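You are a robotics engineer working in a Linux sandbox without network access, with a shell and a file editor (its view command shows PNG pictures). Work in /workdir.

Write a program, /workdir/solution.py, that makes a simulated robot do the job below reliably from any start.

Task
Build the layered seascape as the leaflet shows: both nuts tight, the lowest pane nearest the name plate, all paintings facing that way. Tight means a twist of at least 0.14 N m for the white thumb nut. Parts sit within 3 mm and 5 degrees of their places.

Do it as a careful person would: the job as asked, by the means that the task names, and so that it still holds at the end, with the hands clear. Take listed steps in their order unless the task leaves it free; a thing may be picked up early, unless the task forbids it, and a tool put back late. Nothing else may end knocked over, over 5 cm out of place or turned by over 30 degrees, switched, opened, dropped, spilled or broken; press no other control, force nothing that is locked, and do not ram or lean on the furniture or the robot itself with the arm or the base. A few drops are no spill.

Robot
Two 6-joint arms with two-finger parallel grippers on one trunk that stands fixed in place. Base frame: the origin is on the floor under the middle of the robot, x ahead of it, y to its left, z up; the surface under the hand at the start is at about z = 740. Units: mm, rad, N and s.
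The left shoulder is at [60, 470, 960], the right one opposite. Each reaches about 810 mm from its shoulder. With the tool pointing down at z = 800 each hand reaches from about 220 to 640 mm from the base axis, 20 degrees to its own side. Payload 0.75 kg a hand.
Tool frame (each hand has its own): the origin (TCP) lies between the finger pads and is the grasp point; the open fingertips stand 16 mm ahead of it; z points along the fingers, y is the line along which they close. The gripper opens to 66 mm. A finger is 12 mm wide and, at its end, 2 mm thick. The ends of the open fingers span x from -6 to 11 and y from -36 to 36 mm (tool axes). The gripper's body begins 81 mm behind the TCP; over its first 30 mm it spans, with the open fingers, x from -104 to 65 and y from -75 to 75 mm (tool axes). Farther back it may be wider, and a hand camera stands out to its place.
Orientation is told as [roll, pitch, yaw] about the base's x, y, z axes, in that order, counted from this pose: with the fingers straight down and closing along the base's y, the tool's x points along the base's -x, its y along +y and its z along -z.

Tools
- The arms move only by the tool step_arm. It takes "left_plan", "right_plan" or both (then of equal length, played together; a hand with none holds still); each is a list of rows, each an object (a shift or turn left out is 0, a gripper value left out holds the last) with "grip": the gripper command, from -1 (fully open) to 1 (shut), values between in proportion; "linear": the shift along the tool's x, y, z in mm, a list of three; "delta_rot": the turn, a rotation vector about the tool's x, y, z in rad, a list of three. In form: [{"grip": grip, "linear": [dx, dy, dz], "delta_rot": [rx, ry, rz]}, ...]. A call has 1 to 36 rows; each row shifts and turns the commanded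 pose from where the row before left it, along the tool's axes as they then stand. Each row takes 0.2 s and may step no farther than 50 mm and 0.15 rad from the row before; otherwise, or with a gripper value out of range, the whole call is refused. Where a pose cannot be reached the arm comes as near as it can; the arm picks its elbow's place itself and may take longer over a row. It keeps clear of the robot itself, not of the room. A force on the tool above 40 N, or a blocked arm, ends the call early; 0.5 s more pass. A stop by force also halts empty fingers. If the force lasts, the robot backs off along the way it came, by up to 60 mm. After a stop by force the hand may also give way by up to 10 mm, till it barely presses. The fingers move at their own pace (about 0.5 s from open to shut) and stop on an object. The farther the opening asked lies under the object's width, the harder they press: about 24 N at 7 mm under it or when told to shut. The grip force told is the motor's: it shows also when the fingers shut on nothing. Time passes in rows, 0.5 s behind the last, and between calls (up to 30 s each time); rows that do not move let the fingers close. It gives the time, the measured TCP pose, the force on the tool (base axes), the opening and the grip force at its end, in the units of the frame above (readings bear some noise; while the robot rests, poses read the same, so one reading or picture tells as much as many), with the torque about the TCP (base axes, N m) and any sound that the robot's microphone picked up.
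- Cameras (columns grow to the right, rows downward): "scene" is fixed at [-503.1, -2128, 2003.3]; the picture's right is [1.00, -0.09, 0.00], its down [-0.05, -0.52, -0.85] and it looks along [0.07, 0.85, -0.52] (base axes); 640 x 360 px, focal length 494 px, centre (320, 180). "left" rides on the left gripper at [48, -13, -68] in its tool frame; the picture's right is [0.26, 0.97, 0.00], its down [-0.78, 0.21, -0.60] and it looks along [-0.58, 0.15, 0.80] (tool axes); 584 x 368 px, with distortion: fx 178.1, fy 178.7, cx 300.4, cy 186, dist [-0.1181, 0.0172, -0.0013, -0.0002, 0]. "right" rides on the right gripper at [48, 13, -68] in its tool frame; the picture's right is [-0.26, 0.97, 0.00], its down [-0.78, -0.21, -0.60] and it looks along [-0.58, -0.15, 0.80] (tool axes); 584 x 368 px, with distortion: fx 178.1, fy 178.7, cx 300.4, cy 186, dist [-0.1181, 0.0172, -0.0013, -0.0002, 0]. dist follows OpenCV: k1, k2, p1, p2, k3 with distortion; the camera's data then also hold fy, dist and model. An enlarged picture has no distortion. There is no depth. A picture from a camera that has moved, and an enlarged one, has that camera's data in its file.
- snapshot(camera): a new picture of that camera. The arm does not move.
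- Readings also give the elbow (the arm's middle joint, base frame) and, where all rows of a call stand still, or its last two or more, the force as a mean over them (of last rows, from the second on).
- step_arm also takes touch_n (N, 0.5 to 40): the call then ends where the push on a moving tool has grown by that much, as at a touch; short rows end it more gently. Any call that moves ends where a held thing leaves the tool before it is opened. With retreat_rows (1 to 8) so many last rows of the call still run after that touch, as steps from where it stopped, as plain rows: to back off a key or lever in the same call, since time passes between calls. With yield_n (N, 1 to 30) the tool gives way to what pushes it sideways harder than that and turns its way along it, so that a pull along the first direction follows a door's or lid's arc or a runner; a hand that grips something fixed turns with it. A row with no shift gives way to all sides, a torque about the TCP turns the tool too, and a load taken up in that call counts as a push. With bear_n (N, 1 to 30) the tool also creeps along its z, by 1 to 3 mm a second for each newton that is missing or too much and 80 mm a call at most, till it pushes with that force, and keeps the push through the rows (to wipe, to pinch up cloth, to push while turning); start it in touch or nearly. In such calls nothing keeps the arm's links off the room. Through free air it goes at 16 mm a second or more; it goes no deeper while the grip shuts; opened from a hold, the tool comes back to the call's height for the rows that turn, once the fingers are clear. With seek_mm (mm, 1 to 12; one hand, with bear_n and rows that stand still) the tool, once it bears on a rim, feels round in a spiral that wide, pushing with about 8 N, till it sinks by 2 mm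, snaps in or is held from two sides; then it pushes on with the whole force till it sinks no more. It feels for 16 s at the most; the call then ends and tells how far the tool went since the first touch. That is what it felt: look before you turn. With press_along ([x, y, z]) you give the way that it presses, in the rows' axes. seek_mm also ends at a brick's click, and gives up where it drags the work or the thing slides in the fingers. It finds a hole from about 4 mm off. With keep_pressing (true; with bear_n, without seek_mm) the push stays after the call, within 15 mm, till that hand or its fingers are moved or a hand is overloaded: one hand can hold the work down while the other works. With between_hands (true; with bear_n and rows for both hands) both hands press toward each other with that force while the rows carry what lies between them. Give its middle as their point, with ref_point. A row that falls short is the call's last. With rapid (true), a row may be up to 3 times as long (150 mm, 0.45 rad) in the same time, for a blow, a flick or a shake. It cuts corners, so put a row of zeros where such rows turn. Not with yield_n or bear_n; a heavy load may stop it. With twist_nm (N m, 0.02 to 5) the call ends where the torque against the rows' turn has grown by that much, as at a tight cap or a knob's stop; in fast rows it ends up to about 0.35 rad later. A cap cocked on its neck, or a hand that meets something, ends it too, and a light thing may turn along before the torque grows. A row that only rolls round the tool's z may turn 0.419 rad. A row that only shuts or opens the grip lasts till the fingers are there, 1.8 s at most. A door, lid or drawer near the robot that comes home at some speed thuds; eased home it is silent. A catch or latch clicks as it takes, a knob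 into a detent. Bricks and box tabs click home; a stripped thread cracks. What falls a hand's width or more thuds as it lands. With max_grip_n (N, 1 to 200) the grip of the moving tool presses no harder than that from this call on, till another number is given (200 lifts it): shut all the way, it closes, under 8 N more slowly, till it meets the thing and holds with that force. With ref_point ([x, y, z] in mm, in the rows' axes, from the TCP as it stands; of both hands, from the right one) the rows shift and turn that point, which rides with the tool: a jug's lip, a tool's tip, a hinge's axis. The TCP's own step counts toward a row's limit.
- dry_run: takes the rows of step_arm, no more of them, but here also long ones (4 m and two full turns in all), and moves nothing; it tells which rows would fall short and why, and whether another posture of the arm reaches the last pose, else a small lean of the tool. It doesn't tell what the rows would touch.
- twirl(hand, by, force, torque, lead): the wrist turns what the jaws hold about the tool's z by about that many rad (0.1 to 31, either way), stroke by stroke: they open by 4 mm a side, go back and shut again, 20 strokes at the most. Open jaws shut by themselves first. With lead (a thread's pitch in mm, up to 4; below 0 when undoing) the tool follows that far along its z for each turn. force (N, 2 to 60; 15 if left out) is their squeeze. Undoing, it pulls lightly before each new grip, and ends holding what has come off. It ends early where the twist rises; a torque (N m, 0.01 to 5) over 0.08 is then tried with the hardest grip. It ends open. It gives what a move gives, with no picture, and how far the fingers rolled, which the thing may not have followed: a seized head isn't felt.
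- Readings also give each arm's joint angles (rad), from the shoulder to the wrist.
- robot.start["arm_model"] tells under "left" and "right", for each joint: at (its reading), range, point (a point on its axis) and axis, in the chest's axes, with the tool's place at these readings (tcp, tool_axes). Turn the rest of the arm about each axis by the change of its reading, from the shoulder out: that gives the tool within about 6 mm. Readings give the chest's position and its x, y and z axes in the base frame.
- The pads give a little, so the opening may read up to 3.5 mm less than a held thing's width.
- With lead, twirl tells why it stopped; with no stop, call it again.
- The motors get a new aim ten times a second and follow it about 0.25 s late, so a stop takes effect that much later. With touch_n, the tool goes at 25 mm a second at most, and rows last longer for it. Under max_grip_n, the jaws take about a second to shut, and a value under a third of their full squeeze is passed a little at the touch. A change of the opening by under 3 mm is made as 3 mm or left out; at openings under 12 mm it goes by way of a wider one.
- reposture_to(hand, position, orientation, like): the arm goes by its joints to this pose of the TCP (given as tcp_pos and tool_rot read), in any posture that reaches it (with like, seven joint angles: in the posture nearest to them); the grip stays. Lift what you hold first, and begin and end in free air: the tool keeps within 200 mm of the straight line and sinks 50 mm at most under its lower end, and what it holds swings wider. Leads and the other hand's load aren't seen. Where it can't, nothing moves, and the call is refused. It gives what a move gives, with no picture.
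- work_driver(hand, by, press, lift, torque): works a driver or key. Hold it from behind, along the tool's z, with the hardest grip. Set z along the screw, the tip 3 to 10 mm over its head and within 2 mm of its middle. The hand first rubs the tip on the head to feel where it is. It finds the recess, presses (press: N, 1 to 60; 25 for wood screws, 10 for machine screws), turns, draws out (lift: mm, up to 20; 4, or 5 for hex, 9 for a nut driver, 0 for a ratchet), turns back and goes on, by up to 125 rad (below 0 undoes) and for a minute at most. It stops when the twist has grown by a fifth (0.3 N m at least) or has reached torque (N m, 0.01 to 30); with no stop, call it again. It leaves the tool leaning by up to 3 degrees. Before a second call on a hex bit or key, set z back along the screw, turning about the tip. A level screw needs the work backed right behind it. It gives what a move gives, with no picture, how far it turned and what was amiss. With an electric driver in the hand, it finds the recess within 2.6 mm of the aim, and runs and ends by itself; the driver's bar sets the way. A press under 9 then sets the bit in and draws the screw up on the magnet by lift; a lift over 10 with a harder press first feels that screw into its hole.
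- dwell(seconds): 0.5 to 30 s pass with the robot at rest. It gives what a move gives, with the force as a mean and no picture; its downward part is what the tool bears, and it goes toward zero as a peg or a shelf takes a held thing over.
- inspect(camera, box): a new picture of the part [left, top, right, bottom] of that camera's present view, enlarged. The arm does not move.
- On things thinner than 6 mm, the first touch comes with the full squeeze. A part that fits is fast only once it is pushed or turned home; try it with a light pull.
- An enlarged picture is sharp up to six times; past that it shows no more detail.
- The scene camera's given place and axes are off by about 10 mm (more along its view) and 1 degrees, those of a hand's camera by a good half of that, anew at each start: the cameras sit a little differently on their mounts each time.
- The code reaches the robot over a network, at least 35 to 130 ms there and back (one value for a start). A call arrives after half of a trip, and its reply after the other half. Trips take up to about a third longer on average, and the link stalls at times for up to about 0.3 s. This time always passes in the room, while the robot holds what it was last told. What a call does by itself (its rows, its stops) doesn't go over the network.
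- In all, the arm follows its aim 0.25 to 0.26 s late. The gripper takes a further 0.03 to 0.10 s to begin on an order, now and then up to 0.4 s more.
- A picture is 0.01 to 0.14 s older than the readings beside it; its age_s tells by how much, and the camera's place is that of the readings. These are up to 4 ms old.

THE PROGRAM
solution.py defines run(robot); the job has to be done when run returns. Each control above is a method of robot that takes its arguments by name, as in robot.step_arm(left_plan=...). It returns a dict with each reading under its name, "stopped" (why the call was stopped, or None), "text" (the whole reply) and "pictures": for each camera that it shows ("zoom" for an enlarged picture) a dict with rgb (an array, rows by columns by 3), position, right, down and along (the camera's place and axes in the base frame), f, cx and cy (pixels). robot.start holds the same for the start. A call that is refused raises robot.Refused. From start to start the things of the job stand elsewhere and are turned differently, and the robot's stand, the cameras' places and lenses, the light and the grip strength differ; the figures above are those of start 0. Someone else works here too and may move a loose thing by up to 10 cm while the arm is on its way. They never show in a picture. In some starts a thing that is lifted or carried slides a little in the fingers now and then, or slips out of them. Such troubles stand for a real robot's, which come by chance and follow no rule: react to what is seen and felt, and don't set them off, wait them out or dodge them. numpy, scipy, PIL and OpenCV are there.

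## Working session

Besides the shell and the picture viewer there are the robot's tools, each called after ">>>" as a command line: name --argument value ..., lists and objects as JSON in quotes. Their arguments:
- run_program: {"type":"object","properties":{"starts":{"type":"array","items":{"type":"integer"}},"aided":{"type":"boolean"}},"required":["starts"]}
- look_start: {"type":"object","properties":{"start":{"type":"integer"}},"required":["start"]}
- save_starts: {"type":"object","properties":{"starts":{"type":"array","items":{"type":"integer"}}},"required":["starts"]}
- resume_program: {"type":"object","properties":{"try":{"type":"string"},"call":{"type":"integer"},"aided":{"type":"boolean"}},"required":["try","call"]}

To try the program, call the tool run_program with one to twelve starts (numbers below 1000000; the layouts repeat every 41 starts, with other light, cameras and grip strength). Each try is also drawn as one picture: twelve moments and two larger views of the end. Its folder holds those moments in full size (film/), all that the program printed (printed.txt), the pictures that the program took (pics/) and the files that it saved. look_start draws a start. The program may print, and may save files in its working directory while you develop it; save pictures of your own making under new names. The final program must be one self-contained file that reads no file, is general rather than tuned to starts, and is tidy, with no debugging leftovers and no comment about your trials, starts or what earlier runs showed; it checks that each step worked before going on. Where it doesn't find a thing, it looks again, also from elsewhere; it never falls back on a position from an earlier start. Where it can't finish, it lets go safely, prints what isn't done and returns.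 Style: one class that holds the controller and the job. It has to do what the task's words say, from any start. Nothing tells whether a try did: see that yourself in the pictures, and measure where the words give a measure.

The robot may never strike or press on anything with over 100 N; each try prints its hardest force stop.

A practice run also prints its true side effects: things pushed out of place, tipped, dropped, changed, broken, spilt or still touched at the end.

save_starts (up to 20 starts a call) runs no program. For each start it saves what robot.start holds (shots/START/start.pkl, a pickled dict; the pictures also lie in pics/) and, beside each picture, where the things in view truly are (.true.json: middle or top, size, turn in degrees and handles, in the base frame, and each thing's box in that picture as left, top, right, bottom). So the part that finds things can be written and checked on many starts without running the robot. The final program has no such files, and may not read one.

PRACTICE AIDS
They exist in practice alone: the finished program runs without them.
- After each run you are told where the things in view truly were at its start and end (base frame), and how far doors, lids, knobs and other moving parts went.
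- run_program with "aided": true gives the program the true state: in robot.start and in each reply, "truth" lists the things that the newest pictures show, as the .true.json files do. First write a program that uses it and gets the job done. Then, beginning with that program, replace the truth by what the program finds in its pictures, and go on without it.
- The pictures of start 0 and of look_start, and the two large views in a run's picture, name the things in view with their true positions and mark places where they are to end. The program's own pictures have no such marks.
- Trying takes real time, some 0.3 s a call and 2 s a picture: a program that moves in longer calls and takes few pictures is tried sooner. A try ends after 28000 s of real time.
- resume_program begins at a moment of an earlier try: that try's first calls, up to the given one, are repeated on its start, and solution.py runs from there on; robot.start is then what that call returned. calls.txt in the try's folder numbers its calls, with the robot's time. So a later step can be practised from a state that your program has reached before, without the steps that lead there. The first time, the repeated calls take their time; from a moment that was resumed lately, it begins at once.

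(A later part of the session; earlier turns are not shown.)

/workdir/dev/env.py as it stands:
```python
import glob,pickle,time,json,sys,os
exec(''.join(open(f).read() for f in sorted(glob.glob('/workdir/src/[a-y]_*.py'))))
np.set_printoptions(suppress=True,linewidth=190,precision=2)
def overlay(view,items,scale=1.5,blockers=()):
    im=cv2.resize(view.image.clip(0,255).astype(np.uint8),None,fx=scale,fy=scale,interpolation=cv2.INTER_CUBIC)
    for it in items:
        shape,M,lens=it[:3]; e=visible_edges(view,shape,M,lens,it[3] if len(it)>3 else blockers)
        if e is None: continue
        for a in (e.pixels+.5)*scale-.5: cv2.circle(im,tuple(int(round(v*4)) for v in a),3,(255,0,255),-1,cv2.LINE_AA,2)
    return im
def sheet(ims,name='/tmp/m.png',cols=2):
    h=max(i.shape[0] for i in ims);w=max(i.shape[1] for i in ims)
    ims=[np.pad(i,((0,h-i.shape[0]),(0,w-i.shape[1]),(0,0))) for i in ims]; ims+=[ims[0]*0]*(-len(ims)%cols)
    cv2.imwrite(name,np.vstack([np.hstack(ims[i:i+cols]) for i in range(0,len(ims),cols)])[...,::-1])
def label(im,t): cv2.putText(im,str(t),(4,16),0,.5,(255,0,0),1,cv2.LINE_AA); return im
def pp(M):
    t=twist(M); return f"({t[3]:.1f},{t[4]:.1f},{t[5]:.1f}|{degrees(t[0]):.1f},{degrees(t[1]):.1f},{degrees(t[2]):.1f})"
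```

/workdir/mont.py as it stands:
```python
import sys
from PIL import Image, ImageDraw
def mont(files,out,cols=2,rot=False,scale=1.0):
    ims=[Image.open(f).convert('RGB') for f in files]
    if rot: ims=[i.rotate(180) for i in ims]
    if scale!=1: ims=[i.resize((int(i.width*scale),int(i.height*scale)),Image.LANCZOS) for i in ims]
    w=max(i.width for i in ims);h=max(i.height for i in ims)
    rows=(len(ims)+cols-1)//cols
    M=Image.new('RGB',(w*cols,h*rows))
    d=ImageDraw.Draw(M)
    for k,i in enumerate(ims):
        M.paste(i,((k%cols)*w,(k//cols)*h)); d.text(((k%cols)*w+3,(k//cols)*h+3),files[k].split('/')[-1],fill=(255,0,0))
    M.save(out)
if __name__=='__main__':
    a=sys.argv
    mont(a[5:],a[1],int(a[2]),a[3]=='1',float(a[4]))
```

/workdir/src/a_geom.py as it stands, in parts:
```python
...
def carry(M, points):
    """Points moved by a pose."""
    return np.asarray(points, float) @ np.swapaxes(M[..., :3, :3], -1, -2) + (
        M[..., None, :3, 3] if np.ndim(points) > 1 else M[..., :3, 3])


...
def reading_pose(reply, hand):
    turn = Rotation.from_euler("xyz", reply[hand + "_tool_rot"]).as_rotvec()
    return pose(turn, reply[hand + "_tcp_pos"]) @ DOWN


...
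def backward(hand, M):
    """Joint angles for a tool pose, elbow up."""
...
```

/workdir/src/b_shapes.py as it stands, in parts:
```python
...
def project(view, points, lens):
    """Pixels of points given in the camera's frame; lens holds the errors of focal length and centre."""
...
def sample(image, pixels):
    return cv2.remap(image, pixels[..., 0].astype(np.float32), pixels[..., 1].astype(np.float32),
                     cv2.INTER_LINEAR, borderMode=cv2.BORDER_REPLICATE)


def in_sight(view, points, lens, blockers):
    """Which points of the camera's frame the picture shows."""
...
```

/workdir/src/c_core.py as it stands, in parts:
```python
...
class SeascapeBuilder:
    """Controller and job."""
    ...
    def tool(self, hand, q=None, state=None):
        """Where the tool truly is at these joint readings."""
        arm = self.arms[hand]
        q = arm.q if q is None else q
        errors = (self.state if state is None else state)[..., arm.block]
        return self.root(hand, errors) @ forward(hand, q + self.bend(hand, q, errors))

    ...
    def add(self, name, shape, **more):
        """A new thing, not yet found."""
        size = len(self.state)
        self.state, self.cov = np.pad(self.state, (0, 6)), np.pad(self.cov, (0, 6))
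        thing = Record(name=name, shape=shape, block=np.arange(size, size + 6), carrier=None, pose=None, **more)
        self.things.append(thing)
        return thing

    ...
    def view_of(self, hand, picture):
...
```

>>> run_program --starts '[0,12,18,20,24,29,31,37,38,5]' --aided true

```text
start 0: the program ran to its end; ended at 43 s after 32 calls; force stops 0; side effects: none; picture: runs/012_start0/film.png
truly, at the start (base frame, mm): seascape base middle [535.0, 30.0, 778.0], turned -90.0 degrees; light bar middle [388.0, 13.0, 758.0], turned 10.0 degrees; notched rail middle [545.0, 169.0, 763.0], turned 90.0 degrees; notched rail middle [544.0, -144.0, 763.0], turned 91.0 degrees; sand pane middle [405.0, -245.0, 775.0], turned -90.0 degrees; surf pane middle [390.0, 305.0, 781.0], turned -90.0 degrees; wave pane middle [515.0, -245.0, 787.0], turned -90.0 degrees; boat pane middle [475.0, 305.0, 793.0], turned -90.0 degrees; lighthouse pane middle [560.0, 305.0, 799.0], turned -90.0 degrees; hill pane middle [630.0, -265.0, 805.0], turned -90.0 degrees; sunset pane middle [652.0, 325.0, 811.0], turned -90.0 degrees; white thumb nut middle [466.0, -101.0, 759.0], turned 167.0 degrees; white thumb nut middle [422.0, 285.0, 759.0], turned -178.0 degrees; seascape board middle [605.0, 30.0, 751.0], turned -90.0 degrees
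truly, at the end (base frame, mm): seascape base middle [535.0, 30.0, 778.0], turned -90.0 degrees; light bar middle [388.0, 13.0, 758.0], turned 10.0 degrees; notched rail middle [545.0, 169.0, 763.0], turned 90.0 degrees; notched rail middle [544.0, -144.0, 763.0], turned 91.0 degrees; sand pane middle [405.0, -245.0, 775.0], turned -90.0 degrees; surf pane middle [390.0, 305.0, 781.0], turned -90.0 degrees; wave pane middle [515.0, -245.0, 787.0], turned -90.0 degrees; boat pane middle [475.0, 305.0, 793.0], turned -90.0 degrees; lighthouse pane middle [560.0, 305.0, 799.0], turned -90.0 degrees; hill pane middle [630.0, -265.0, 805.0], turned -90.0 degrees; sunset pane middle [652.0, 325.0, 811.0], turned -90.0 degrees; white thumb nut middle [422.0, 285.0, 759.0], turned -178.0 degrees; teal t-shirt middle [524.0, -620.0, 770.0], its own corners (two of the hem, then the upper outer ends) [[446.0, -599.0, 742.0], [512.0, -649.0, 745.0], [511.0, -706.0, 741.0], [468.0, -531.0, 741.0]], the middle of its top edge [622.0, -645.0, 749.0], 18% lying open; blue glass block middle [625.0, 478.0, 751.0], turned 75.0 degrees

start 12: the program ran to its end; ended at 46 s after 32 calls; force stops 0; side effects: none; picture: runs/012_start12/film.png
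truly, at the start (base frame, mm): seascape base middle [535.0, 30.0, 778.0], turned -90.0 degrees; light bar middle [385.0, 30.0, 758.0], turned 0.0 degrees; notched rail middle [523.0, 194.0, 763.0], turned -104.0 degrees; notched rail middle [459.0, -184.0, 763.0], turned -166.0 degrees; sand pane middle [405.0, -245.0, 775.0], turned -90.0 degrees; surf pane middle [390.0, 305.0, 781.0], turned -90.0 degrees; wave pane middle [515.0, -245.0, 787.0], turned -90.0 degrees; boat pane middle [475.0, 305.0, 793.0], turned -90.0 degrees; lighthouse pane middle [560.0, 305.0, 799.0], turned -90.0 degrees; hill pane middle [630.0, -265.0, 805.0], turned -90.0 degrees; sunset pane middle [652.0, 325.0, 811.0], turned -90.0 degrees; white thumb nut middle [364.0, -219.0, 759.0], turned -116.0 degrees; white thumb nut middle [345.0, 288.0, 759.0], turned -107.0 degrees; green glass block middle [622.0, 593.0, 751.0], turned -15.0 degrees; blue glass block middle [625.0, 478.0, 751.0], turned 75.0 degrees; panel frame middle [710.0, 770.0, 747.0], turned -90.0 degrees
truly, at the end (base frame, mm): seascape base middle [535.0, 30.0, 778.0], turned -90.0 degrees; light bar middle [385.0, 30.0, 758.0], turned 0.0 degrees; notched rail middle [523.0, 194.0, 763.0], turned -104.0 degrees; notched rail middle [459.0, -184.0, 763.0], turned -166.0 degrees; sand pane middle [405.0, -245.0, 775.0], turned -90.0 degrees; surf pane middle [390.0, 305.0, 781.0], turned -90.0 degrees; wave pane middle [515.0, -245.0, 787.0], turned -90.0 degrees; boat pane middle [475.0, 305.0, 793.0], turned -90.0 degrees; lighthouse pane middle [560.0, 305.0, 799.0], turned -90.0 degrees; hill pane middle [630.0, -265.0, 805.0], turned -90.0 degrees; sunset pane middle [652.0, 325.0, 811.0], turned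 -90.0 degrees; white thumb nut middle [364.0, -219.0, 759.0], turned -116.0 degrees; white thumb nut middle [345.0, 288.0, 759.0], turned -107.0 degrees; teal t-shirt middle [524.0, -620.0, 770.0], its own corners (two of the hem, then the upper outer ends) [[446.0, -599.0, 742.0], [512.0, -649.0, 745.0], [511.0, -706.0, 741.0], [468.0, -531.0, 741.0]], the middle of its top edge [622.0, -645.0, 749.0], 18% lying open; blue glass block middle [625.0, 478.0, 751.0], turned 75.0 degrees

start 18: the program ran to its end; ended at 45 s after 32 calls; force stops 0; side effects: none; picture: runs/012_start18/film.png
truly, at the start (base frame, mm): seascape base middle [508.0, -47.0, 778.0], turned -177.0 degrees; light bar middle [304.0, -105.0, 758.0], turned -3.0 degrees; notched rail middle [495.0, 117.0, 763.0], turned 89.0 degrees; notched rail middle [443.0, -177.0, 763.0], turned 92.0 degrees; sand pane middle [344.0, -294.0, 775.0], turned -91.0 degrees; surf pane middle [343.0, 256.0, 781.0], turned -91.0 degrees; wave pane middle [454.0, -297.0, 787.0], turned -91.0 degrees; boat pane middle [428.0, 254.0, 793.0], turned -91.0 degrees; lighthouse pane middle [513.0, 252.0, 799.0], turned -91.0 degrees; hill pane middle [569.0, -319.0, 805.0], turned -91.0 degrees; sunset pane middle [606.0, 270.0, 811.0], turned -91.0 degrees; white thumb nut middle [380.0, -279.0, 759.0], turned -171.0 degrees; white thumb nut middle [388.0, 326.0, 759.0], turned 110.0 degrees; seascape board middle [551.0, -24.0, 751.0], turned -91.0 degrees; teal t-shirt middle [473.0, -670.0, 770.0], its own corners (two of the hem, then the upper outer ends) [[396.0, -649.0, 742.0], [462.0, -699.0, 745.0], [461.0, -756.0, 741.0], [418.0, -581.0, 741.0]], the middle of its top edge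 [572.0, -695.0, 749.0], 18% lying open; seascape leaflet middle [723.0, -28.0, 883.0], turned -91.0 degrees
truly, at the end (base frame, mm): seascape base middle [508.0, -47.0, 778.0], turned -177.0 degrees; light bar middle [304.0, -105.0, 758.0], turned -3.0 degrees; notched rail middle [495.0, 117.0, 763.0], turned 89.0 degrees; notched rail middle [443.0, -177.0, 763.0], turned 92.0 degrees; sand pane middle [344.0, -294.0, 775.0], turned -91.0 degrees; surf pane middle [343.0, 256.0, 781.0], turned -91.0 degrees; wave pane middle [454.0, -297.0, 787.0], turned -91.0 degrees; boat pane middle [428.0, 254.0, 793.0], turned -91.0 degrees; lighthouse pane middle [513.0, 252.0, 799.0], turned -91.0 degrees; hill pane middle [569.0, -319.0, 805.0], turned -91.0 degrees; sunset pane middle [606.0, 270.0, 811.0], turned -91.0 degrees; white thumb nut middle [380.0, -279.0, 759.0], turned -171.0 degrees; white thumb nut middle [388.0, 326.0, 759.0], turned 110.0 degrees; blue glass block middle [575.0, 428.0, 751.0], turned 75.0 degrees; green glass block middle [572.0, 543.0, 751.0], turned -15.0 degrees; blue glass block middle [658.0, 427.0, 751.0], turned -100.0 degrees

start 20: the program ran to its end; ended at 44 s after 32 calls; force stops 0; side effects: none; picture: runs/012_start20/film.png
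truly, at the start (base frame, mm): seascape base middle [474.0, 180.0, 778.0], turned -90.0 degrees; light bar middle [328.0, 205.0, 758.0], turned 172.0 degrees; notched rail middle [485.0, 319.0, 763.0], turned 90.0 degrees; notched rail middle [483.0, 41.0, 763.0], turned -90.0 degrees; sand pane middle [342.0, -94.0, 775.0], turned -90.0 degrees; surf pane middle [331.0, 456.0, 781.0], turned -90.0 degrees; wave pane middle [452.0, -95.0, 787.0], turned -90.0 degrees; boat pane middle [416.0, 455.0, 793.0], turned -90.0 degrees; lighthouse pane middle [501.0, 455.0, 799.0], turned -90.0 degrees; hill pane middle [566.0, -116.0, 805.0], turned -90.0 degrees; sunset pane middle [594.0, 474.0, 811.0], turned -90.0 degrees; white thumb nut middle [285.0, 53.0, 759.0], turned -82.0 degrees; white thumb nut middle [326.0, 89.0, 759.0], turned -125.0 degrees; seascape board middle [544.0, 179.0, 751.0], turned -90.0 degrees; seascape leaflet middle [715.0, 178.0, 883.0], turned -90.0 degrees
truly, at the end (base frame, mm): seascape base middle [474.0, 180.0, 778.0], turned -90.0 degrees; light bar middle [328.0, 205.0, 758.0], turned 172.0 degrees; notched rail middle [485.0, 319.0, 763.0], turned 90.0 degrees; notched rail middle [483.0, 41.0, 763.0], turned -90.0 degrees; sand pane middle [342.0, -94.0, 775.0], turned -90.0 degrees; surf pane middle [331.0, 456.0, 781.0], turned -90.0 degrees; wave pane middle [452.0, -95.0, 787.0], turned -90.0 degrees; boat pane middle [416.0, 455.0, 793.0], turned -90.0 degrees; lighthouse pane middle [501.0, 455.0, 799.0], turned -90.0 degrees; hill pane middle [566.0, -116.0, 805.0], turned -90.0 degrees; sunset pane middle [594.0, 474.0, 811.0], turned -90.0 degrees; white thumb nut middle [285.0, 53.0, 759.0], turned -82.0 degrees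; white thumb nut middle [326.0, 89.0, 759.0], turned -125.0 degrees; teal t-shirt middle [473.0, -470.0, 770.0], its own corners (two of the hem, then the upper outer ends) [[396.0, -449.0, 742.0], [462.0, -499.0, 745.0], [461.0, -556.0, 741.0], [418.0, -381.0, 741.0]], the middle of its top edge [572.0, -495.0, 749.0], 18% lying open; seascape board middle [544.0, 179.0, 751.0], turned -90.0 degrees

start 24: the program ran to its end; ended at 44 s after 32 calls; force stops 0; side effects: none; picture: runs/012_start24/film.png
truly, at the start (base frame, mm): seascape base middle [433.0, 40.0, 778.0], turned 90.0 degrees; light bar middle [434.0, 278.0, 758.0], turned -10.0 degrees; notched rail middle [545.0, 169.0, 763.0], turned 90.0 degrees; notched rail middle [514.0, -133.0, 763.0], turned 85.0 degrees; sand pane middle [405.0, -245.0, 775.0], turned -90.0 degrees; surf pane middle [390.0, 305.0, 781.0], turned -90.0 degrees; wave pane middle [515.0, -245.0, 787.0], turned -90.0 degrees; boat pane middle [475.0, 305.0, 793.0], turned -90.0 degrees; lighthouse pane middle [560.0, 305.0, 799.0], turned -90.0 degrees; hill pane middle [630.0, -265.0, 805.0], turned -90.0 degrees; sunset pane middle [653.0, 325.0, 811.0], turned -90.0 degrees; white thumb nut middle [564.0, -221.0, 759.0], turned 149.0 degrees; white thumb nut middle [421.0, 167.0, 759.0], turned -38.0 degrees; teal t-shirt middle [523.0, -620.0, 770.0], its own corners (two of the hem, then the upper outer ends) [[446.0, -599.0, 742.0], [512.0, -649.0, 745.0], [511.0, -706.0, 741.0], [468.0, -531.0, 741.0]], the middle of its top edge [622.0, -645.0, 749.0], 18% lying open; seascape board middle [605.0, 30.0, 751.0], turned -90.0 degrees
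truly, at the end (base frame, mm): seascape base middle [433.0, 40.0, 778.0], turned 90.0 degrees; light bar middle [434.0, 278.0, 758.0], turned -10.0 degrees; notched rail middle [545.0, 169.0, 763.0], turned 90.0 degrees; notched rail middle [514.0, -133.0, 763.0], turned 85.0 degrees; sand pane middle [405.0, -245.0, 775.0], turned -90.0 degrees; surf pane middle [390.0, 305.0, 781.0], turned -90.0 degrees; wave pane middle [515.0, -245.0, 787.0], turned -90.0 degrees; boat pane middle [475.0, 305.0, 793.0], turned -90.0 degrees; lighthouse pane middle [560.0, 305.0, 799.0], turned -90.0 degrees; hill pane middle [630.0, -265.0, 805.0], turned -90.0 degrees; sunset pane middle [653.0, 325.0, 811.0], turned -90.0 degrees; white thumb nut middle [421.0, 167.0, 759.0], turned -38.0 degrees; teal t-shirt middle [523.0, -620.0, 770.0], its own corners (two of the hem, then the upper outer ends) [[446.0, -599.0, 742.0], [512.0, -649.0, 745.0], [511.0, -706.0, 741.0], [468.0, -531.0, 741.0]], the middle of its top edge [622.0, -645.0, 749.0], 18% lying open; blue glass block middle [625.0, 478.0, 751.0], turned 75.0 degrees

start 29: the program ran to its end; ended at 45 s after 32 calls; force stops 0; side effects: none; picture: runs/012_start29/film.png
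truly, at the start (base frame, mm): seascape base middle [485.0, -20.0, 778.0], turned -90.0 degrees; light bar middle [330.0, -57.0, 758.0], turned -4.0 degrees; notched rail middle [495.0, 119.0, 763.0], turned 90.0 degrees; notched rail middle [495.0, -159.0, 763.0], turned -90.0 degrees; sand pane middle [355.0, -295.0, 775.0], turned -90.0 degrees; surf pane middle [340.0, 255.0, 781.0], turned -90.0 degrees; wave pane middle [465.0, -295.0, 787.0], turned -90.0 degrees; boat pane middle [425.0, 255.0, 793.0], turned -90.0 degrees; lighthouse pane middle [510.0, 255.0, 799.0], turned -90.0 degrees; hill pane middle [580.0, -315.0, 805.0], turned -90.0 degrees; sunset pane middle [602.0, 275.0, 811.0], turned -90.0 degrees; white thumb nut middle [437.0, -255.0, 759.0], turned -5.0 degrees; white thumb nut middle [456.0, 372.0, 749.0], turned 35.0 degrees; seascape board middle [555.0, -20.0, 751.0], turned -90.0 degrees; seascape leaflet middle [727.0, -20.0, 883.0], turned -90.0 degrees
truly, at the end (base frame, mm): seascape base middle [485.0, -20.0, 778.0], turned -90.0 degrees; light bar middle [330.0, -57.0, 758.0], turned -4.0 degrees; notched rail middle [495.0, 119.0, 763.0], turned 90.0 degrees; notched rail middle [495.0, -159.0, 763.0], turned -90.0 degrees; sand pane middle [355.0, -295.0, 775.0], turned -90.0 degrees; surf pane middle [340.0, 255.0, 781.0], turned -90.0 degrees; wave pane middle [465.0, -295.0, 787.0], turned -90.0 degrees; boat pane middle [425.0, 255.0, 793.0], turned -90.0 degrees; lighthouse pane middle [510.0, 255.0, 799.0], turned -90.0 degrees; hill pane middle [580.0, -315.0, 805.0], turned -90.0 degrees; sunset pane middle [602.0, 275.0, 811.0], turned -90.0 degrees; white thumb nut middle [437.0, -255.0, 759.0], turned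 -5.0 degrees; white thumb nut middle [456.0, 372.0, 749.0], turned 35.0 degrees; blue glass block middle [575.0, 428.0, 751.0], turned 75.0 degrees; green glass block middle [572.0, 543.0, 751.0], turned -15.0 degrees; teal t-shirt middle [474.0, -670.0, 770.0], its own corners (two of the hem, then the upper outer ends) [[396.0, -649.0, 742.0], [462.0, -699.0, 745.0], [461.0, -756.0, 741.0], [419.0, -581.0, 741.0]], the middle of its top edge [572.0, -695.0, 749.0], 18% lying open

start 31: the program ran to its end; ended at 43 s after 32 calls; force stops 0; side effects: none; picture: runs/012_start31/film.png
truly, at the start (base frame, mm): seascape base middle [450.0, 29.0, 778.0], turned -87.0 degrees; light bar middle [300.0, 22.0, 758.0], turned 3.0 degrees; notched rail middle [453.0, 168.0, 763.0], turned 93.0 degrees; notched rail middle [622.0, -293.0, 763.0], turned -13.0 degrees; sand pane middle [332.0, -252.0, 775.0], turned -87.0 degrees; surf pane middle [293.0, 297.0, 781.0], turned -87.0 degrees; wave pane middle [442.0, -247.0, 787.0], turned -87.0 degrees; boat pane middle [377.0, 301.0, 793.0], turned -87.0 degrees; lighthouse pane middle [462.0, 305.0, 799.0], turned -87.0 degrees; hill pane middle [558.0, -262.0, 805.0], turned -87.0 degrees; sunset pane middle [554.0, 329.0, 811.0], turned -87.0 degrees; white thumb nut middle [323.0, -163.0, 759.0], turned 15.0 degrees; white thumb nut middle [288.0, 136.0, 759.0], turned -158.0 degrees; seascape board middle [520.0, 32.0, 751.0], turned -87.0 degrees; seascape leaflet middle [691.0, 40.0, 883.0], turned -87.0 degrees; teal t-shirt middle [423.0, -620.0, 770.0], its own corners (two of the hem, then the upper outer ends) [[346.0, -599.0, 742.0], [412.0, -649.0, 745.0], [411.0, -706.0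, 741.0], [368.0, -531.0, 741.0]], the middle of its top edge [522.0, -645.0, 749.0], 18% lying open
truly, at the end (base frame, mm): seascape base middle [450.0, 29.0, 778.0], turned -87.0 degrees; light bar middle [300.0, 22.0, 758.0], turned 3.0 degrees; notched rail middle [453.0, 168.0, 763.0], turned 93.0 degrees; notched rail middle [622.0, -293.0, 763.0], turned -13.0 degrees; sand pane middle [332.0, -252.0, 775.0], turned -87.0 degrees; surf pane middle [293.0, 297.0, 781.0], turned -87.0 degrees; wave pane middle [442.0, -247.0, 787.0], turned -87.0 degrees; boat pane middle [377.0, 301.0, 793.0], turned -87.0 degrees; lighthouse pane middle [462.0, 305.0, 799.0], turned -87.0 degrees; hill pane middle [558.0, -262.0, 805.0], turned -87.0 degrees; sunset pane middle [554.0, 329.0, 811.0], turned -87.0 degrees; white thumb nut middle [323.0, -163.0, 759.0], turned 15.0 degrees; white thumb nut middle [288.0, 136.0, 759.0], turned -158.0 degrees; blue glass block middle [525.0, 478.0, 751.0], turned 75.0 degrees; teal t-shirt middle [423.0, -620.0, 770.0], its own corners (two of the hem, then the upper outer ends) [[346.0, -599.0, 742.0], [412.0, -649.0, 745.0], [411.0, -706.0, 741.0], [368.0, -531.0, 741.0]], the middle of its top edge [522.0, -645.0, 749.0], 18% lying open; blue glass block middle [608.0, 477.0, 751.0], turned -100.0 degrees

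start 37: the program ran to its end; ended at 44 s after 32 calls; force stops 0; side effects: none; picture: runs/012_start37/film.png
truly, at the start (base frame, mm): seascape base middle [474.0, 34.0, 778.0], turned -11.0 degrees; light bar middle [352.0, -178.0, 758.0], turned -4.0 degrees; notched rail middle [545.0, 170.0, 763.0], turned 90.0 degrees; notched rail middle [543.0, -108.0, 763.0], turned -90.0 degrees; sand pane middle [402.0, -243.0, 775.0], turned -90.0 degrees; surf pane middle [391.0, 307.0, 781.0], turned -90.0 degrees; wave pane middle [512.0, -244.0, 787.0], turned -90.0 degrees; boat pane middle [476.0, 307.0, 793.0], turned -90.0 degrees; lighthouse pane middle [561.0, 306.0, 799.0], turned -90.0 degrees; hill pane middle [627.0, -264.0, 805.0], turned -90.0 degrees; sunset pane middle [654.0, 326.0, 811.0], turned -90.0 degrees; white thumb nut middle [455.0, -188.0, 759.0], turned 96.0 degrees; white thumb nut middle [349.0, 178.0, 759.0], turned -165.0 degrees; seascape board middle [604.0, 31.0, 751.0], turned -90.0 degrees
truly, at the end (base frame, mm): seascape base middle [474.0, 34.0, 778.0], turned -11.0 degrees; light bar middle [352.0, -178.0, 758.0], turned -4.0 degrees; notched rail middle [545.0, 170.0, 763.0], turned 90.0 degrees; notched rail middle [543.0, -108.0, 763.0], turned -90.0 degrees; sand pane middle [402.0, -243.0, 775.0], turned -90.0 degrees; surf pane middle [391.0, 307.0, 781.0], turned -90.0 degrees; wave pane middle [512.0, -244.0, 787.0], turned -90.0 degrees; boat pane middle [476.0, 307.0, 793.0], turned -90.0 degrees; lighthouse pane middle [561.0, 306.0, 799.0], turned -90.0 degrees; hill pane middle [627.0, -264.0, 805.0], turned -90.0 degrees; sunset pane middle [654.0, 326.0, 811.0], turned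 -90.0 degrees; white thumb nut middle [349.0, 178.0, 759.0], turned -165.0 degrees; teal t-shirt middle [523.0, -620.0, 770.0], its own corners (two of the hem, then the upper outer ends) [[446.0, -599.0, 742.0], [512.0, -649.0, 745.0], [511.0, -706.0, 741.0], [468.0, -531.0, 741.0]], the middle of its top edge [622.0, -645.0, 749.0], 18% lying open; blue glass block middle [625.0, 478.0, 751.0], turned 75.0 degrees

start 38: the program ran to its end; ended at 45 s after 32 calls; force stops 0; side effects: none; picture: runs/012_start38/film.png
truly, at the start (base frame, mm): seascape base middle [478.0, -31.0, 778.0], turned -90.0 degrees; light bar middle [317.0, -26.0, 758.0], turned -27.0 degrees; notched rail middle [487.0, 109.0, 763.0], turned 90.0 degrees; notched rail middle [489.0, -170.0, 763.0], turned -90.0 degrees; sand pane middle [349.0, -306.0, 775.0], turned -90.0 degrees; surf pane middle [332.0, 244.0, 781.0], turned -90.0 degrees; wave pane middle [459.0, -306.0, 787.0], turned -90.0 degrees; boat pane middle [417.0, 244.0, 793.0], turned -90.0 degrees; lighthouse pane middle [502.0, 244.0, 799.0], turned -90.0 degrees; hill pane middle [575.0, -325.0, 805.0], turned -90.0 degrees; sunset pane middle [594.0, 265.0, 811.0], turned -90.0 degrees; white thumb nut middle [324.0, -139.0, 759.0], turned -155.0 degrees; white thumb nut middle [386.0, 379.0, 750.0], turned 3.0 degrees; seascape board middle [548.0, -30.0, 751.0], turned -90.0 degrees; seascape leaflet middle [720.0, -29.0, 883.0], turned -90.0 degrees
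truly, at the end (base frame, mm): seascape base middle [478.0, -31.0, 778.0], turned -90.0 degrees; light bar middle [317.0, -26.0, 758.0], turned -27.0 degrees; notched rail middle [487.0, 109.0, 763.0], turned 90.0 degrees; notched rail middle [489.0, -170.0, 763.0], turned -90.0 degrees; sand pane middle [349.0, -306.0, 775.0], turned -90.0 degrees; surf pane middle [332.0, 244.0, 781.0], turned -90.0 degrees; wave pane middle [459.0, -306.0, 787.0], turned -90.0 degrees; boat pane middle [417.0, 244.0, 793.0], turned -90.0 degrees; lighthouse pane middle [502.0, 244.0, 799.0], turned -90.0 degrees; hill pane middle [575.0, -325.0, 805.0], turned -90.0 degrees; sunset pane middle [594.0, 265.0, 811.0], turned -90.0 degrees; white thumb nut middle [324.0, -139.0, 759.0], turned -155.0 degrees; white thumb nut middle [386.0, 379.0, 750.0], turned 3.0 degrees; blue glass block middle [575.0, 428.0, 751.0], turned 75.0 degrees; green glass block middle [572.0, 543.0, 751.0], turned -15.0 degrees; teal t-shirt middle [473.0, -670.0, 770.0], its own corners (two of the hem, then the upper outer ends) [[396.0, -649.0, 742.0], [462.0, -699.0, 745.0], [461.0, -756.0, 741.0], [418.0, -581.0, 741.0]], the middle of its top edge [572.0, -695.0, 749.0], 18% lying open

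start 5: the program ran to its end; ended at 44 s after 32 calls; force stops 0; side effects: none; picture: runs/012_start5/film.png
truly, at the start (base frame, mm): seascape base middle [535.0, 13.0, 778.0], turned -89.0 degrees; light bar middle [376.0, -80.0, 758.0], turned -164.0 degrees; notched rail middle [478.0, 180.0, 763.0], turned 85.0 degrees; notched rail middle [548.0, -126.0, 763.0], turned -89.0 degrees; sand pane middle [410.0, -264.0, 775.0], turned -89.0 degrees; surf pane middle [386.0, 285.0, 781.0], turned -89.0 degrees; wave pane middle [520.0, -263.0, 787.0], turned -89.0 degrees; boat pane middle [470.0, 287.0, 793.0], turned -89.0 degrees; lighthouse pane middle [555.0, 288.0, 799.0], turned -89.0 degrees; hill pane middle [635.0, -281.0, 805.0], turned -89.0 degrees; sunset pane middle [648.0, 310.0, 811.0], turned -89.0 degrees; white thumb nut middle [706.0, -221.0, 759.0], turned -53.0 degrees; white thumb nut middle [343.0, 210.0, 759.0], turned 65.0 degrees; seascape board middle [605.0, 14.0, 751.0], turned -89.0 degrees
truly, at the end (base frame, mm): seascape base middle [535.0, 13.0, 778.0], turned -89.0 degrees; light bar middle [376.0, -80.0, 758.0], turned -164.0 degrees; notched rail middle [478.0, 180.0, 763.0], turned 85.0 degrees; notched rail middle [548.0, -126.0, 763.0], turned -89.0 degrees; sand pane middle [410.0, -264.0, 775.0], turned -89.0 degrees; surf pane middle [386.0, 285.0, 781.0], turned -89.0 degrees; wave pane middle [520.0, -263.0, 787.0], turned -89.0 degrees; boat pane middle [470.0, 287.0, 793.0], turned -89.0 degrees; lighthouse pane middle [555.0, 288.0, 799.0], turned -89.0 degrees; hill pane middle [635.0, -281.0, 805.0], turned -89.0 degrees; sunset pane middle [648.0, 310.0, 811.0], turned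 -89.0 degrees; white thumb nut middle [343.0, 210.0, 759.0], turned 65.0 degrees; teal t-shirt middle [523.0, -620.0, 770.0], its own corners (two of the hem, then the upper outer ends) [[446.0, -599.0, 742.0], [512.0, -649.0, 745.0], [511.0, -706.0, 741.0], [468.0, -531.0, 741.0]], the middle of its top edge [622.0, -645.0, 749.0], 18% lying open; blue glass block middle [625.0, 478.0, 751.0], turned 75.0 degrees
```

```bash
cd /workdir && cat runs/012_start0/log.txt; python3 mont.py /tmp/m1.png 3 1 1 $(ls runs/012_start38/pics/*_left.png | tail -7) $(ls runs/012_start38/pics/*_right.png | tail -5); python3 - <<'E'
import pickle
L=pickle.load(open('/workdir/runs/012_start38/log.pkl','rb'))
seen=set()
for n,k,r in L:
    for t in r.get('truth') or []:
        if ('leaf' in t['name'] or 'nut' in t['name']) and str(t['centre']) not in seen: seen.add(str(t['centre'])); print(t)
E
```

```text
3 left 0.0 (-1.1,0.4,-3.7|0.4,-0.7,-0.1)
5 left 0.0 (-1.1,-1.8,-0.7|0.7,-0.3,-0.2)
7 left 0.0 (-2.4,-1.3,-4.6|0.2,-0.4,-0.1)
9 left 0.0 (-2.5,0.0,-3.7|0.1,-0.5,-0.3)
11 left 0.0 (-1.4,-1.8,-1.9|-0.1,0.0,-0.3)
13 left 0.0 (-2.5,-0.5,-4.2|0.3,-0.8,0.4)
15 left 0.0 (2.4,-0.0,-1.6|0.2,0.4,0.0)
18 right 0.0 (1.0,-1.9,-0.8|-0.2,-0.1,-0.0)
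20 right 0.0 (-0.4,0.1,0.3|-0.4,-0.3,0.3)
22 right 0.0 (-1.4,1.0,-1.2|-0.1,-0.1,0.2)
24 right 0.0 (-1.8,1.0,0.1|-0.2,-0.3,0.5)
26 right 0.0 (-1.3,1.4,-1.2|0.2,0.2,0.1)
28 right 0.0 (-2.1,1.3,-0.6|-0.1,-0.6,-0.1)
30 right 0.0 (2.1,0.4,1.4|0.2,0.5,0.3)
{'name': 'white thumb nut', 'centre': [324.0, -139.0, 759.0], 'size': [20.0, 20.0, 18.0], 'yaw': -155.0, 'tilt': 0, 'foot_top_z': [750.0, 768.0]}
{'name': 'white thumb nut', 'centre': [386.0, 379.0, 750.0], 'size': [20.0, 20.0, 18.0], 'yaw': 3.0, 'tilt': 90, 'foot_top_z': [737.0, 762.0]}
{'name': 'seascape leaflet', 'centre': [720.0, -29.0, 883.0], 'size': [420.0, 193.0, 265.0], 'yaw': -90.0, 'tilt': 0, 'foot_top_z': [750.0, 1015.0]}
```

View /tmp/m1.png

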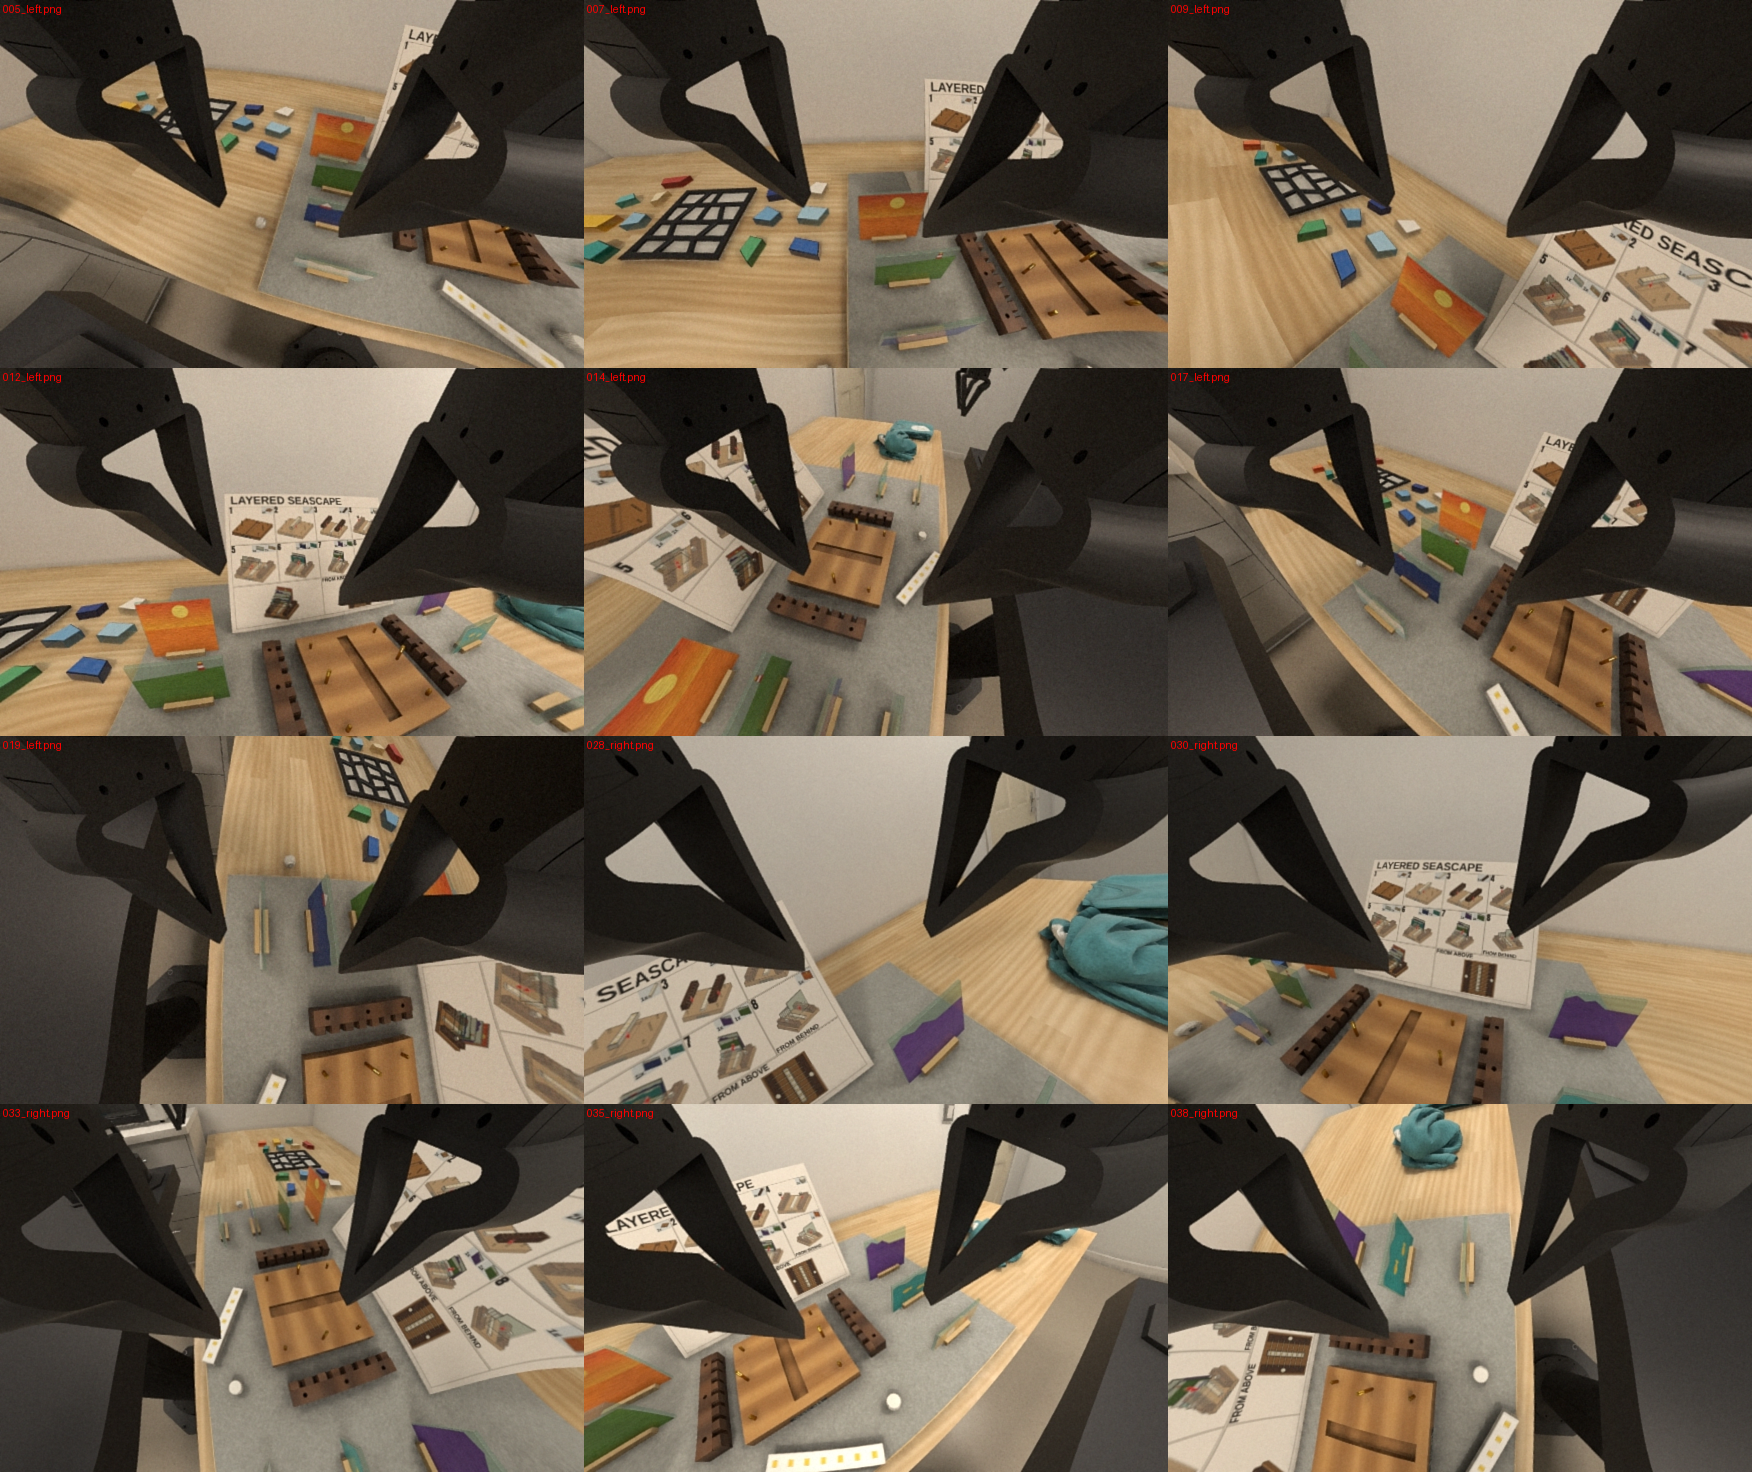

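```bash
cd /workdir/src && cat >> b_shapes.py <<'E'


CELL = 2.5                                  # of the top view of the table
GRID = np.stack(np.meshgrid(np.arange(170, 850, CELL), np.arange(-520, 680, CELL), indexing="ij"), -1)


def warmth(logs):
    return logs[..., 0] - logs[..., 2]


def whiteness(logs):
    return logs[..., 2] - 0.5 * abs(warmth(logs) - 0.1)


def brownness(logs):
    return 0.7 * warmth(logs) - logs[..., 1]


def patches(feature, known, size, gap, yaws, count):
    """Rectangles in a top view where the feature is higher than on all four sides: (contrast, x, y, yaw)."""
    side = int(norm(feature.shape)) + 1
    half, rim = np.array(size) / 2 / CELL, 3
    best, best_yaw = np.full(feature.shape, -9.0), np.zeros(feature.shape)
    for yaw in yaws:
        turn = cv2.getRotationMatrix2D((feature.shape[1] / 2, feature.shape[0] / 2), -degrees(yaw), 1)
        turn[:, 2] += side / 2 - np.array(feature.shape[::-1]) / 2
        layers = cv2.warpAffine(np.dstack([feature * known, known, feature ** 2 * known]).astype(np.float32),
                                turn, (side, side))
        inner = cv2.blur(layers, tuple(int(h * 0.85) * 2 + 1 for h in half[::-1]))
        mean = inner[..., 0] / (inner[..., 1] + 1e-6)
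        rough = np.sqrt(np.maximum(inner[..., 2] / (inner[..., 1] + 1e-6) - mean ** 2, 0))
        steps = []
        for axis in (0, 1):
            kernel = [rim, rim]
            kernel[axis] = int(half[1 - axis]) * 2 + 1
            strip = cv2.blur(layers[..., :2], tuple(kernel))
            for sign in (1, -1):
                beside = np.roll(strip, sign * round(half[axis] + gap / CELL + rim / 2), axis)
                steps.append((mean * beside[..., 1] - beside[..., 0]) / np.maximum(beside[..., 1], 0.5))
        score = (np.min(steps, 0) + np.mean(steps, 0) - rough) / 2 * (inner[..., 1] > 0.5)
        score = cv2.warpAffine(score, turn, feature.shape[::-1], flags=cv2.WARP_INVERSE_MAP | cv2.INTER_LINEAR)
        best_yaw[score > best], best = yaw, np.maximum(best, score)
    found = []
    for _ in range(count):
        cell = np.unravel_index(best.argmax(), best.shape)
        found.append((best[cell], *GRID[cell], best_yaw[cell]))
        best[norm(GRID - GRID[cell], axis=2) < max(size) / 4 + 12] = -9
    return found
E
cat > e_find.py <<'E'

    # ------------------------------------------------------------ finding things

    def top_view(self, views, height):
        """Log colours of the plane at this height as seen from above, and where they are known."""
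        points = np.dstack([GRID, np.full(GRID.shape[:2], height)])
        layers, weights = [], []
        for view in views:
            camera, lens = self.camera(view), self.lens(view)
            local = carry(inv(camera), points)
            coarse = local[::2, ::2]
            shown = in_sight(view, coarse.reshape(-1, 3), lens, [(view.fingers, inv(camera) @ self.tool(view.hand, view.q))])
            shown = cv2.resize(shown.reshape(coarse.shape[:2]).astype(np.uint8), GRID.shape[1::-1])
            feather = np.clip(cv2.distanceTransform(shown, cv2.DIST_L2, 3) / 6 - 0.3, 0, 1)
            steep = (camera[2, 3] - height) / norm(local, axis=2)
            weights.append(feather * steep ** 8 * (steep > 0.4))
            layers.append(np.log(sample(view.image, project(view, local, lens)) + 10))
        layers, weights = np.array(layers), np.array(weights)[..., None]
        total = weights.sum(0) + 1e-9
        rough = (layers * weights).sum(0) / total
        for layer, weight in zip(layers, weights[..., 0]):
            if (weight > 0.05).any():
                layer -= np.median((layer - rough)[weight > 0.05], axis=0)
        return (layers * weights).sum(0) / total, total[..., 0] > 1e-4
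E
cat >> ../dev/env.py <<'E'
def load(d):
    d='/workdir/runs/'+d; L=pickle.load(open(d+'/log.pkl','rb'))
    for n,(name,k,r) in enumerate(L):
        for c,p in r['pictures'].items():
            f=f'{d}/pics/{n:03d}_{c}.png'
            if os.path.exists(f): p['rgb']=cv2.imread(f)[...,::-1]
    return L
def truths(L):
    T={}
    for n,k,r in L:
        for t in r.get('truth') or []: T[(t['name'],tuple(t['centre']))]=t
    return list(T.values())
def views_of(L):
    B=SeascapeBuilder(Record(start=L[0][2])); V=[]
    for n,(name,k,r) in enumerate(L):
        if 'left_tcp_pos' in r:
            B.reply=r
            for h,a in B.arms.items(): a.q=backward(h,reading_pose(r,h))
        for c,p in r['pictures'].items():
            if c!='scene' and k.get('camera')!='scene': v=B.view_of(k.get('camera',c),p); v.n=n; V.append(v)
    return B,V
E
ls ../runs/012_start38/pics | tr '\n' ' '; cat ../runs/012_start38/calls.txt | head -8; python3 - <<'E'
import pickle
L=pickle.load(open('/workdir/runs/012_start38/log.pkl','rb')); print([(i,l[0]) for i,l in enumerate(L)][:9])
E
```

```text
000_left.json 000_left.png 000_right.json 000_right.png 000_scene.json 000_scene.png 005_left.json 005_left.png 007_left.json 007_left.png 009_left.json 009_left.png 012_left.json 012_left.png 014_left.json 014_left.png 017_left.json 017_left.png 019_left.json 019_left.png 023_right.json 023_right.png 025_right.json 025_right.png 028_right.json 028_right.png 030_right.json 030_right.png 033_right.json 033_right.png 035_right.json 035_right.png 038_right.json 038_right.png 1 2.4 s step_arm
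2 4.1 s step_arm
3 5.3 s step_arm
4 5.4 s snapshot
5 7.1 s step_arm
6 7.2 s snapshot
7 9.2 s step_arm
8 9.3 s snapshot
[(0, 'start'), (1, 'step_arm'), (2, 'step_arm'), (3, 'step_arm'), (4, 'snapshot'), (5, 'step_arm'), (6, 'snapshot'), (7, 'step_arm'), (8, 'snapshot')]
```

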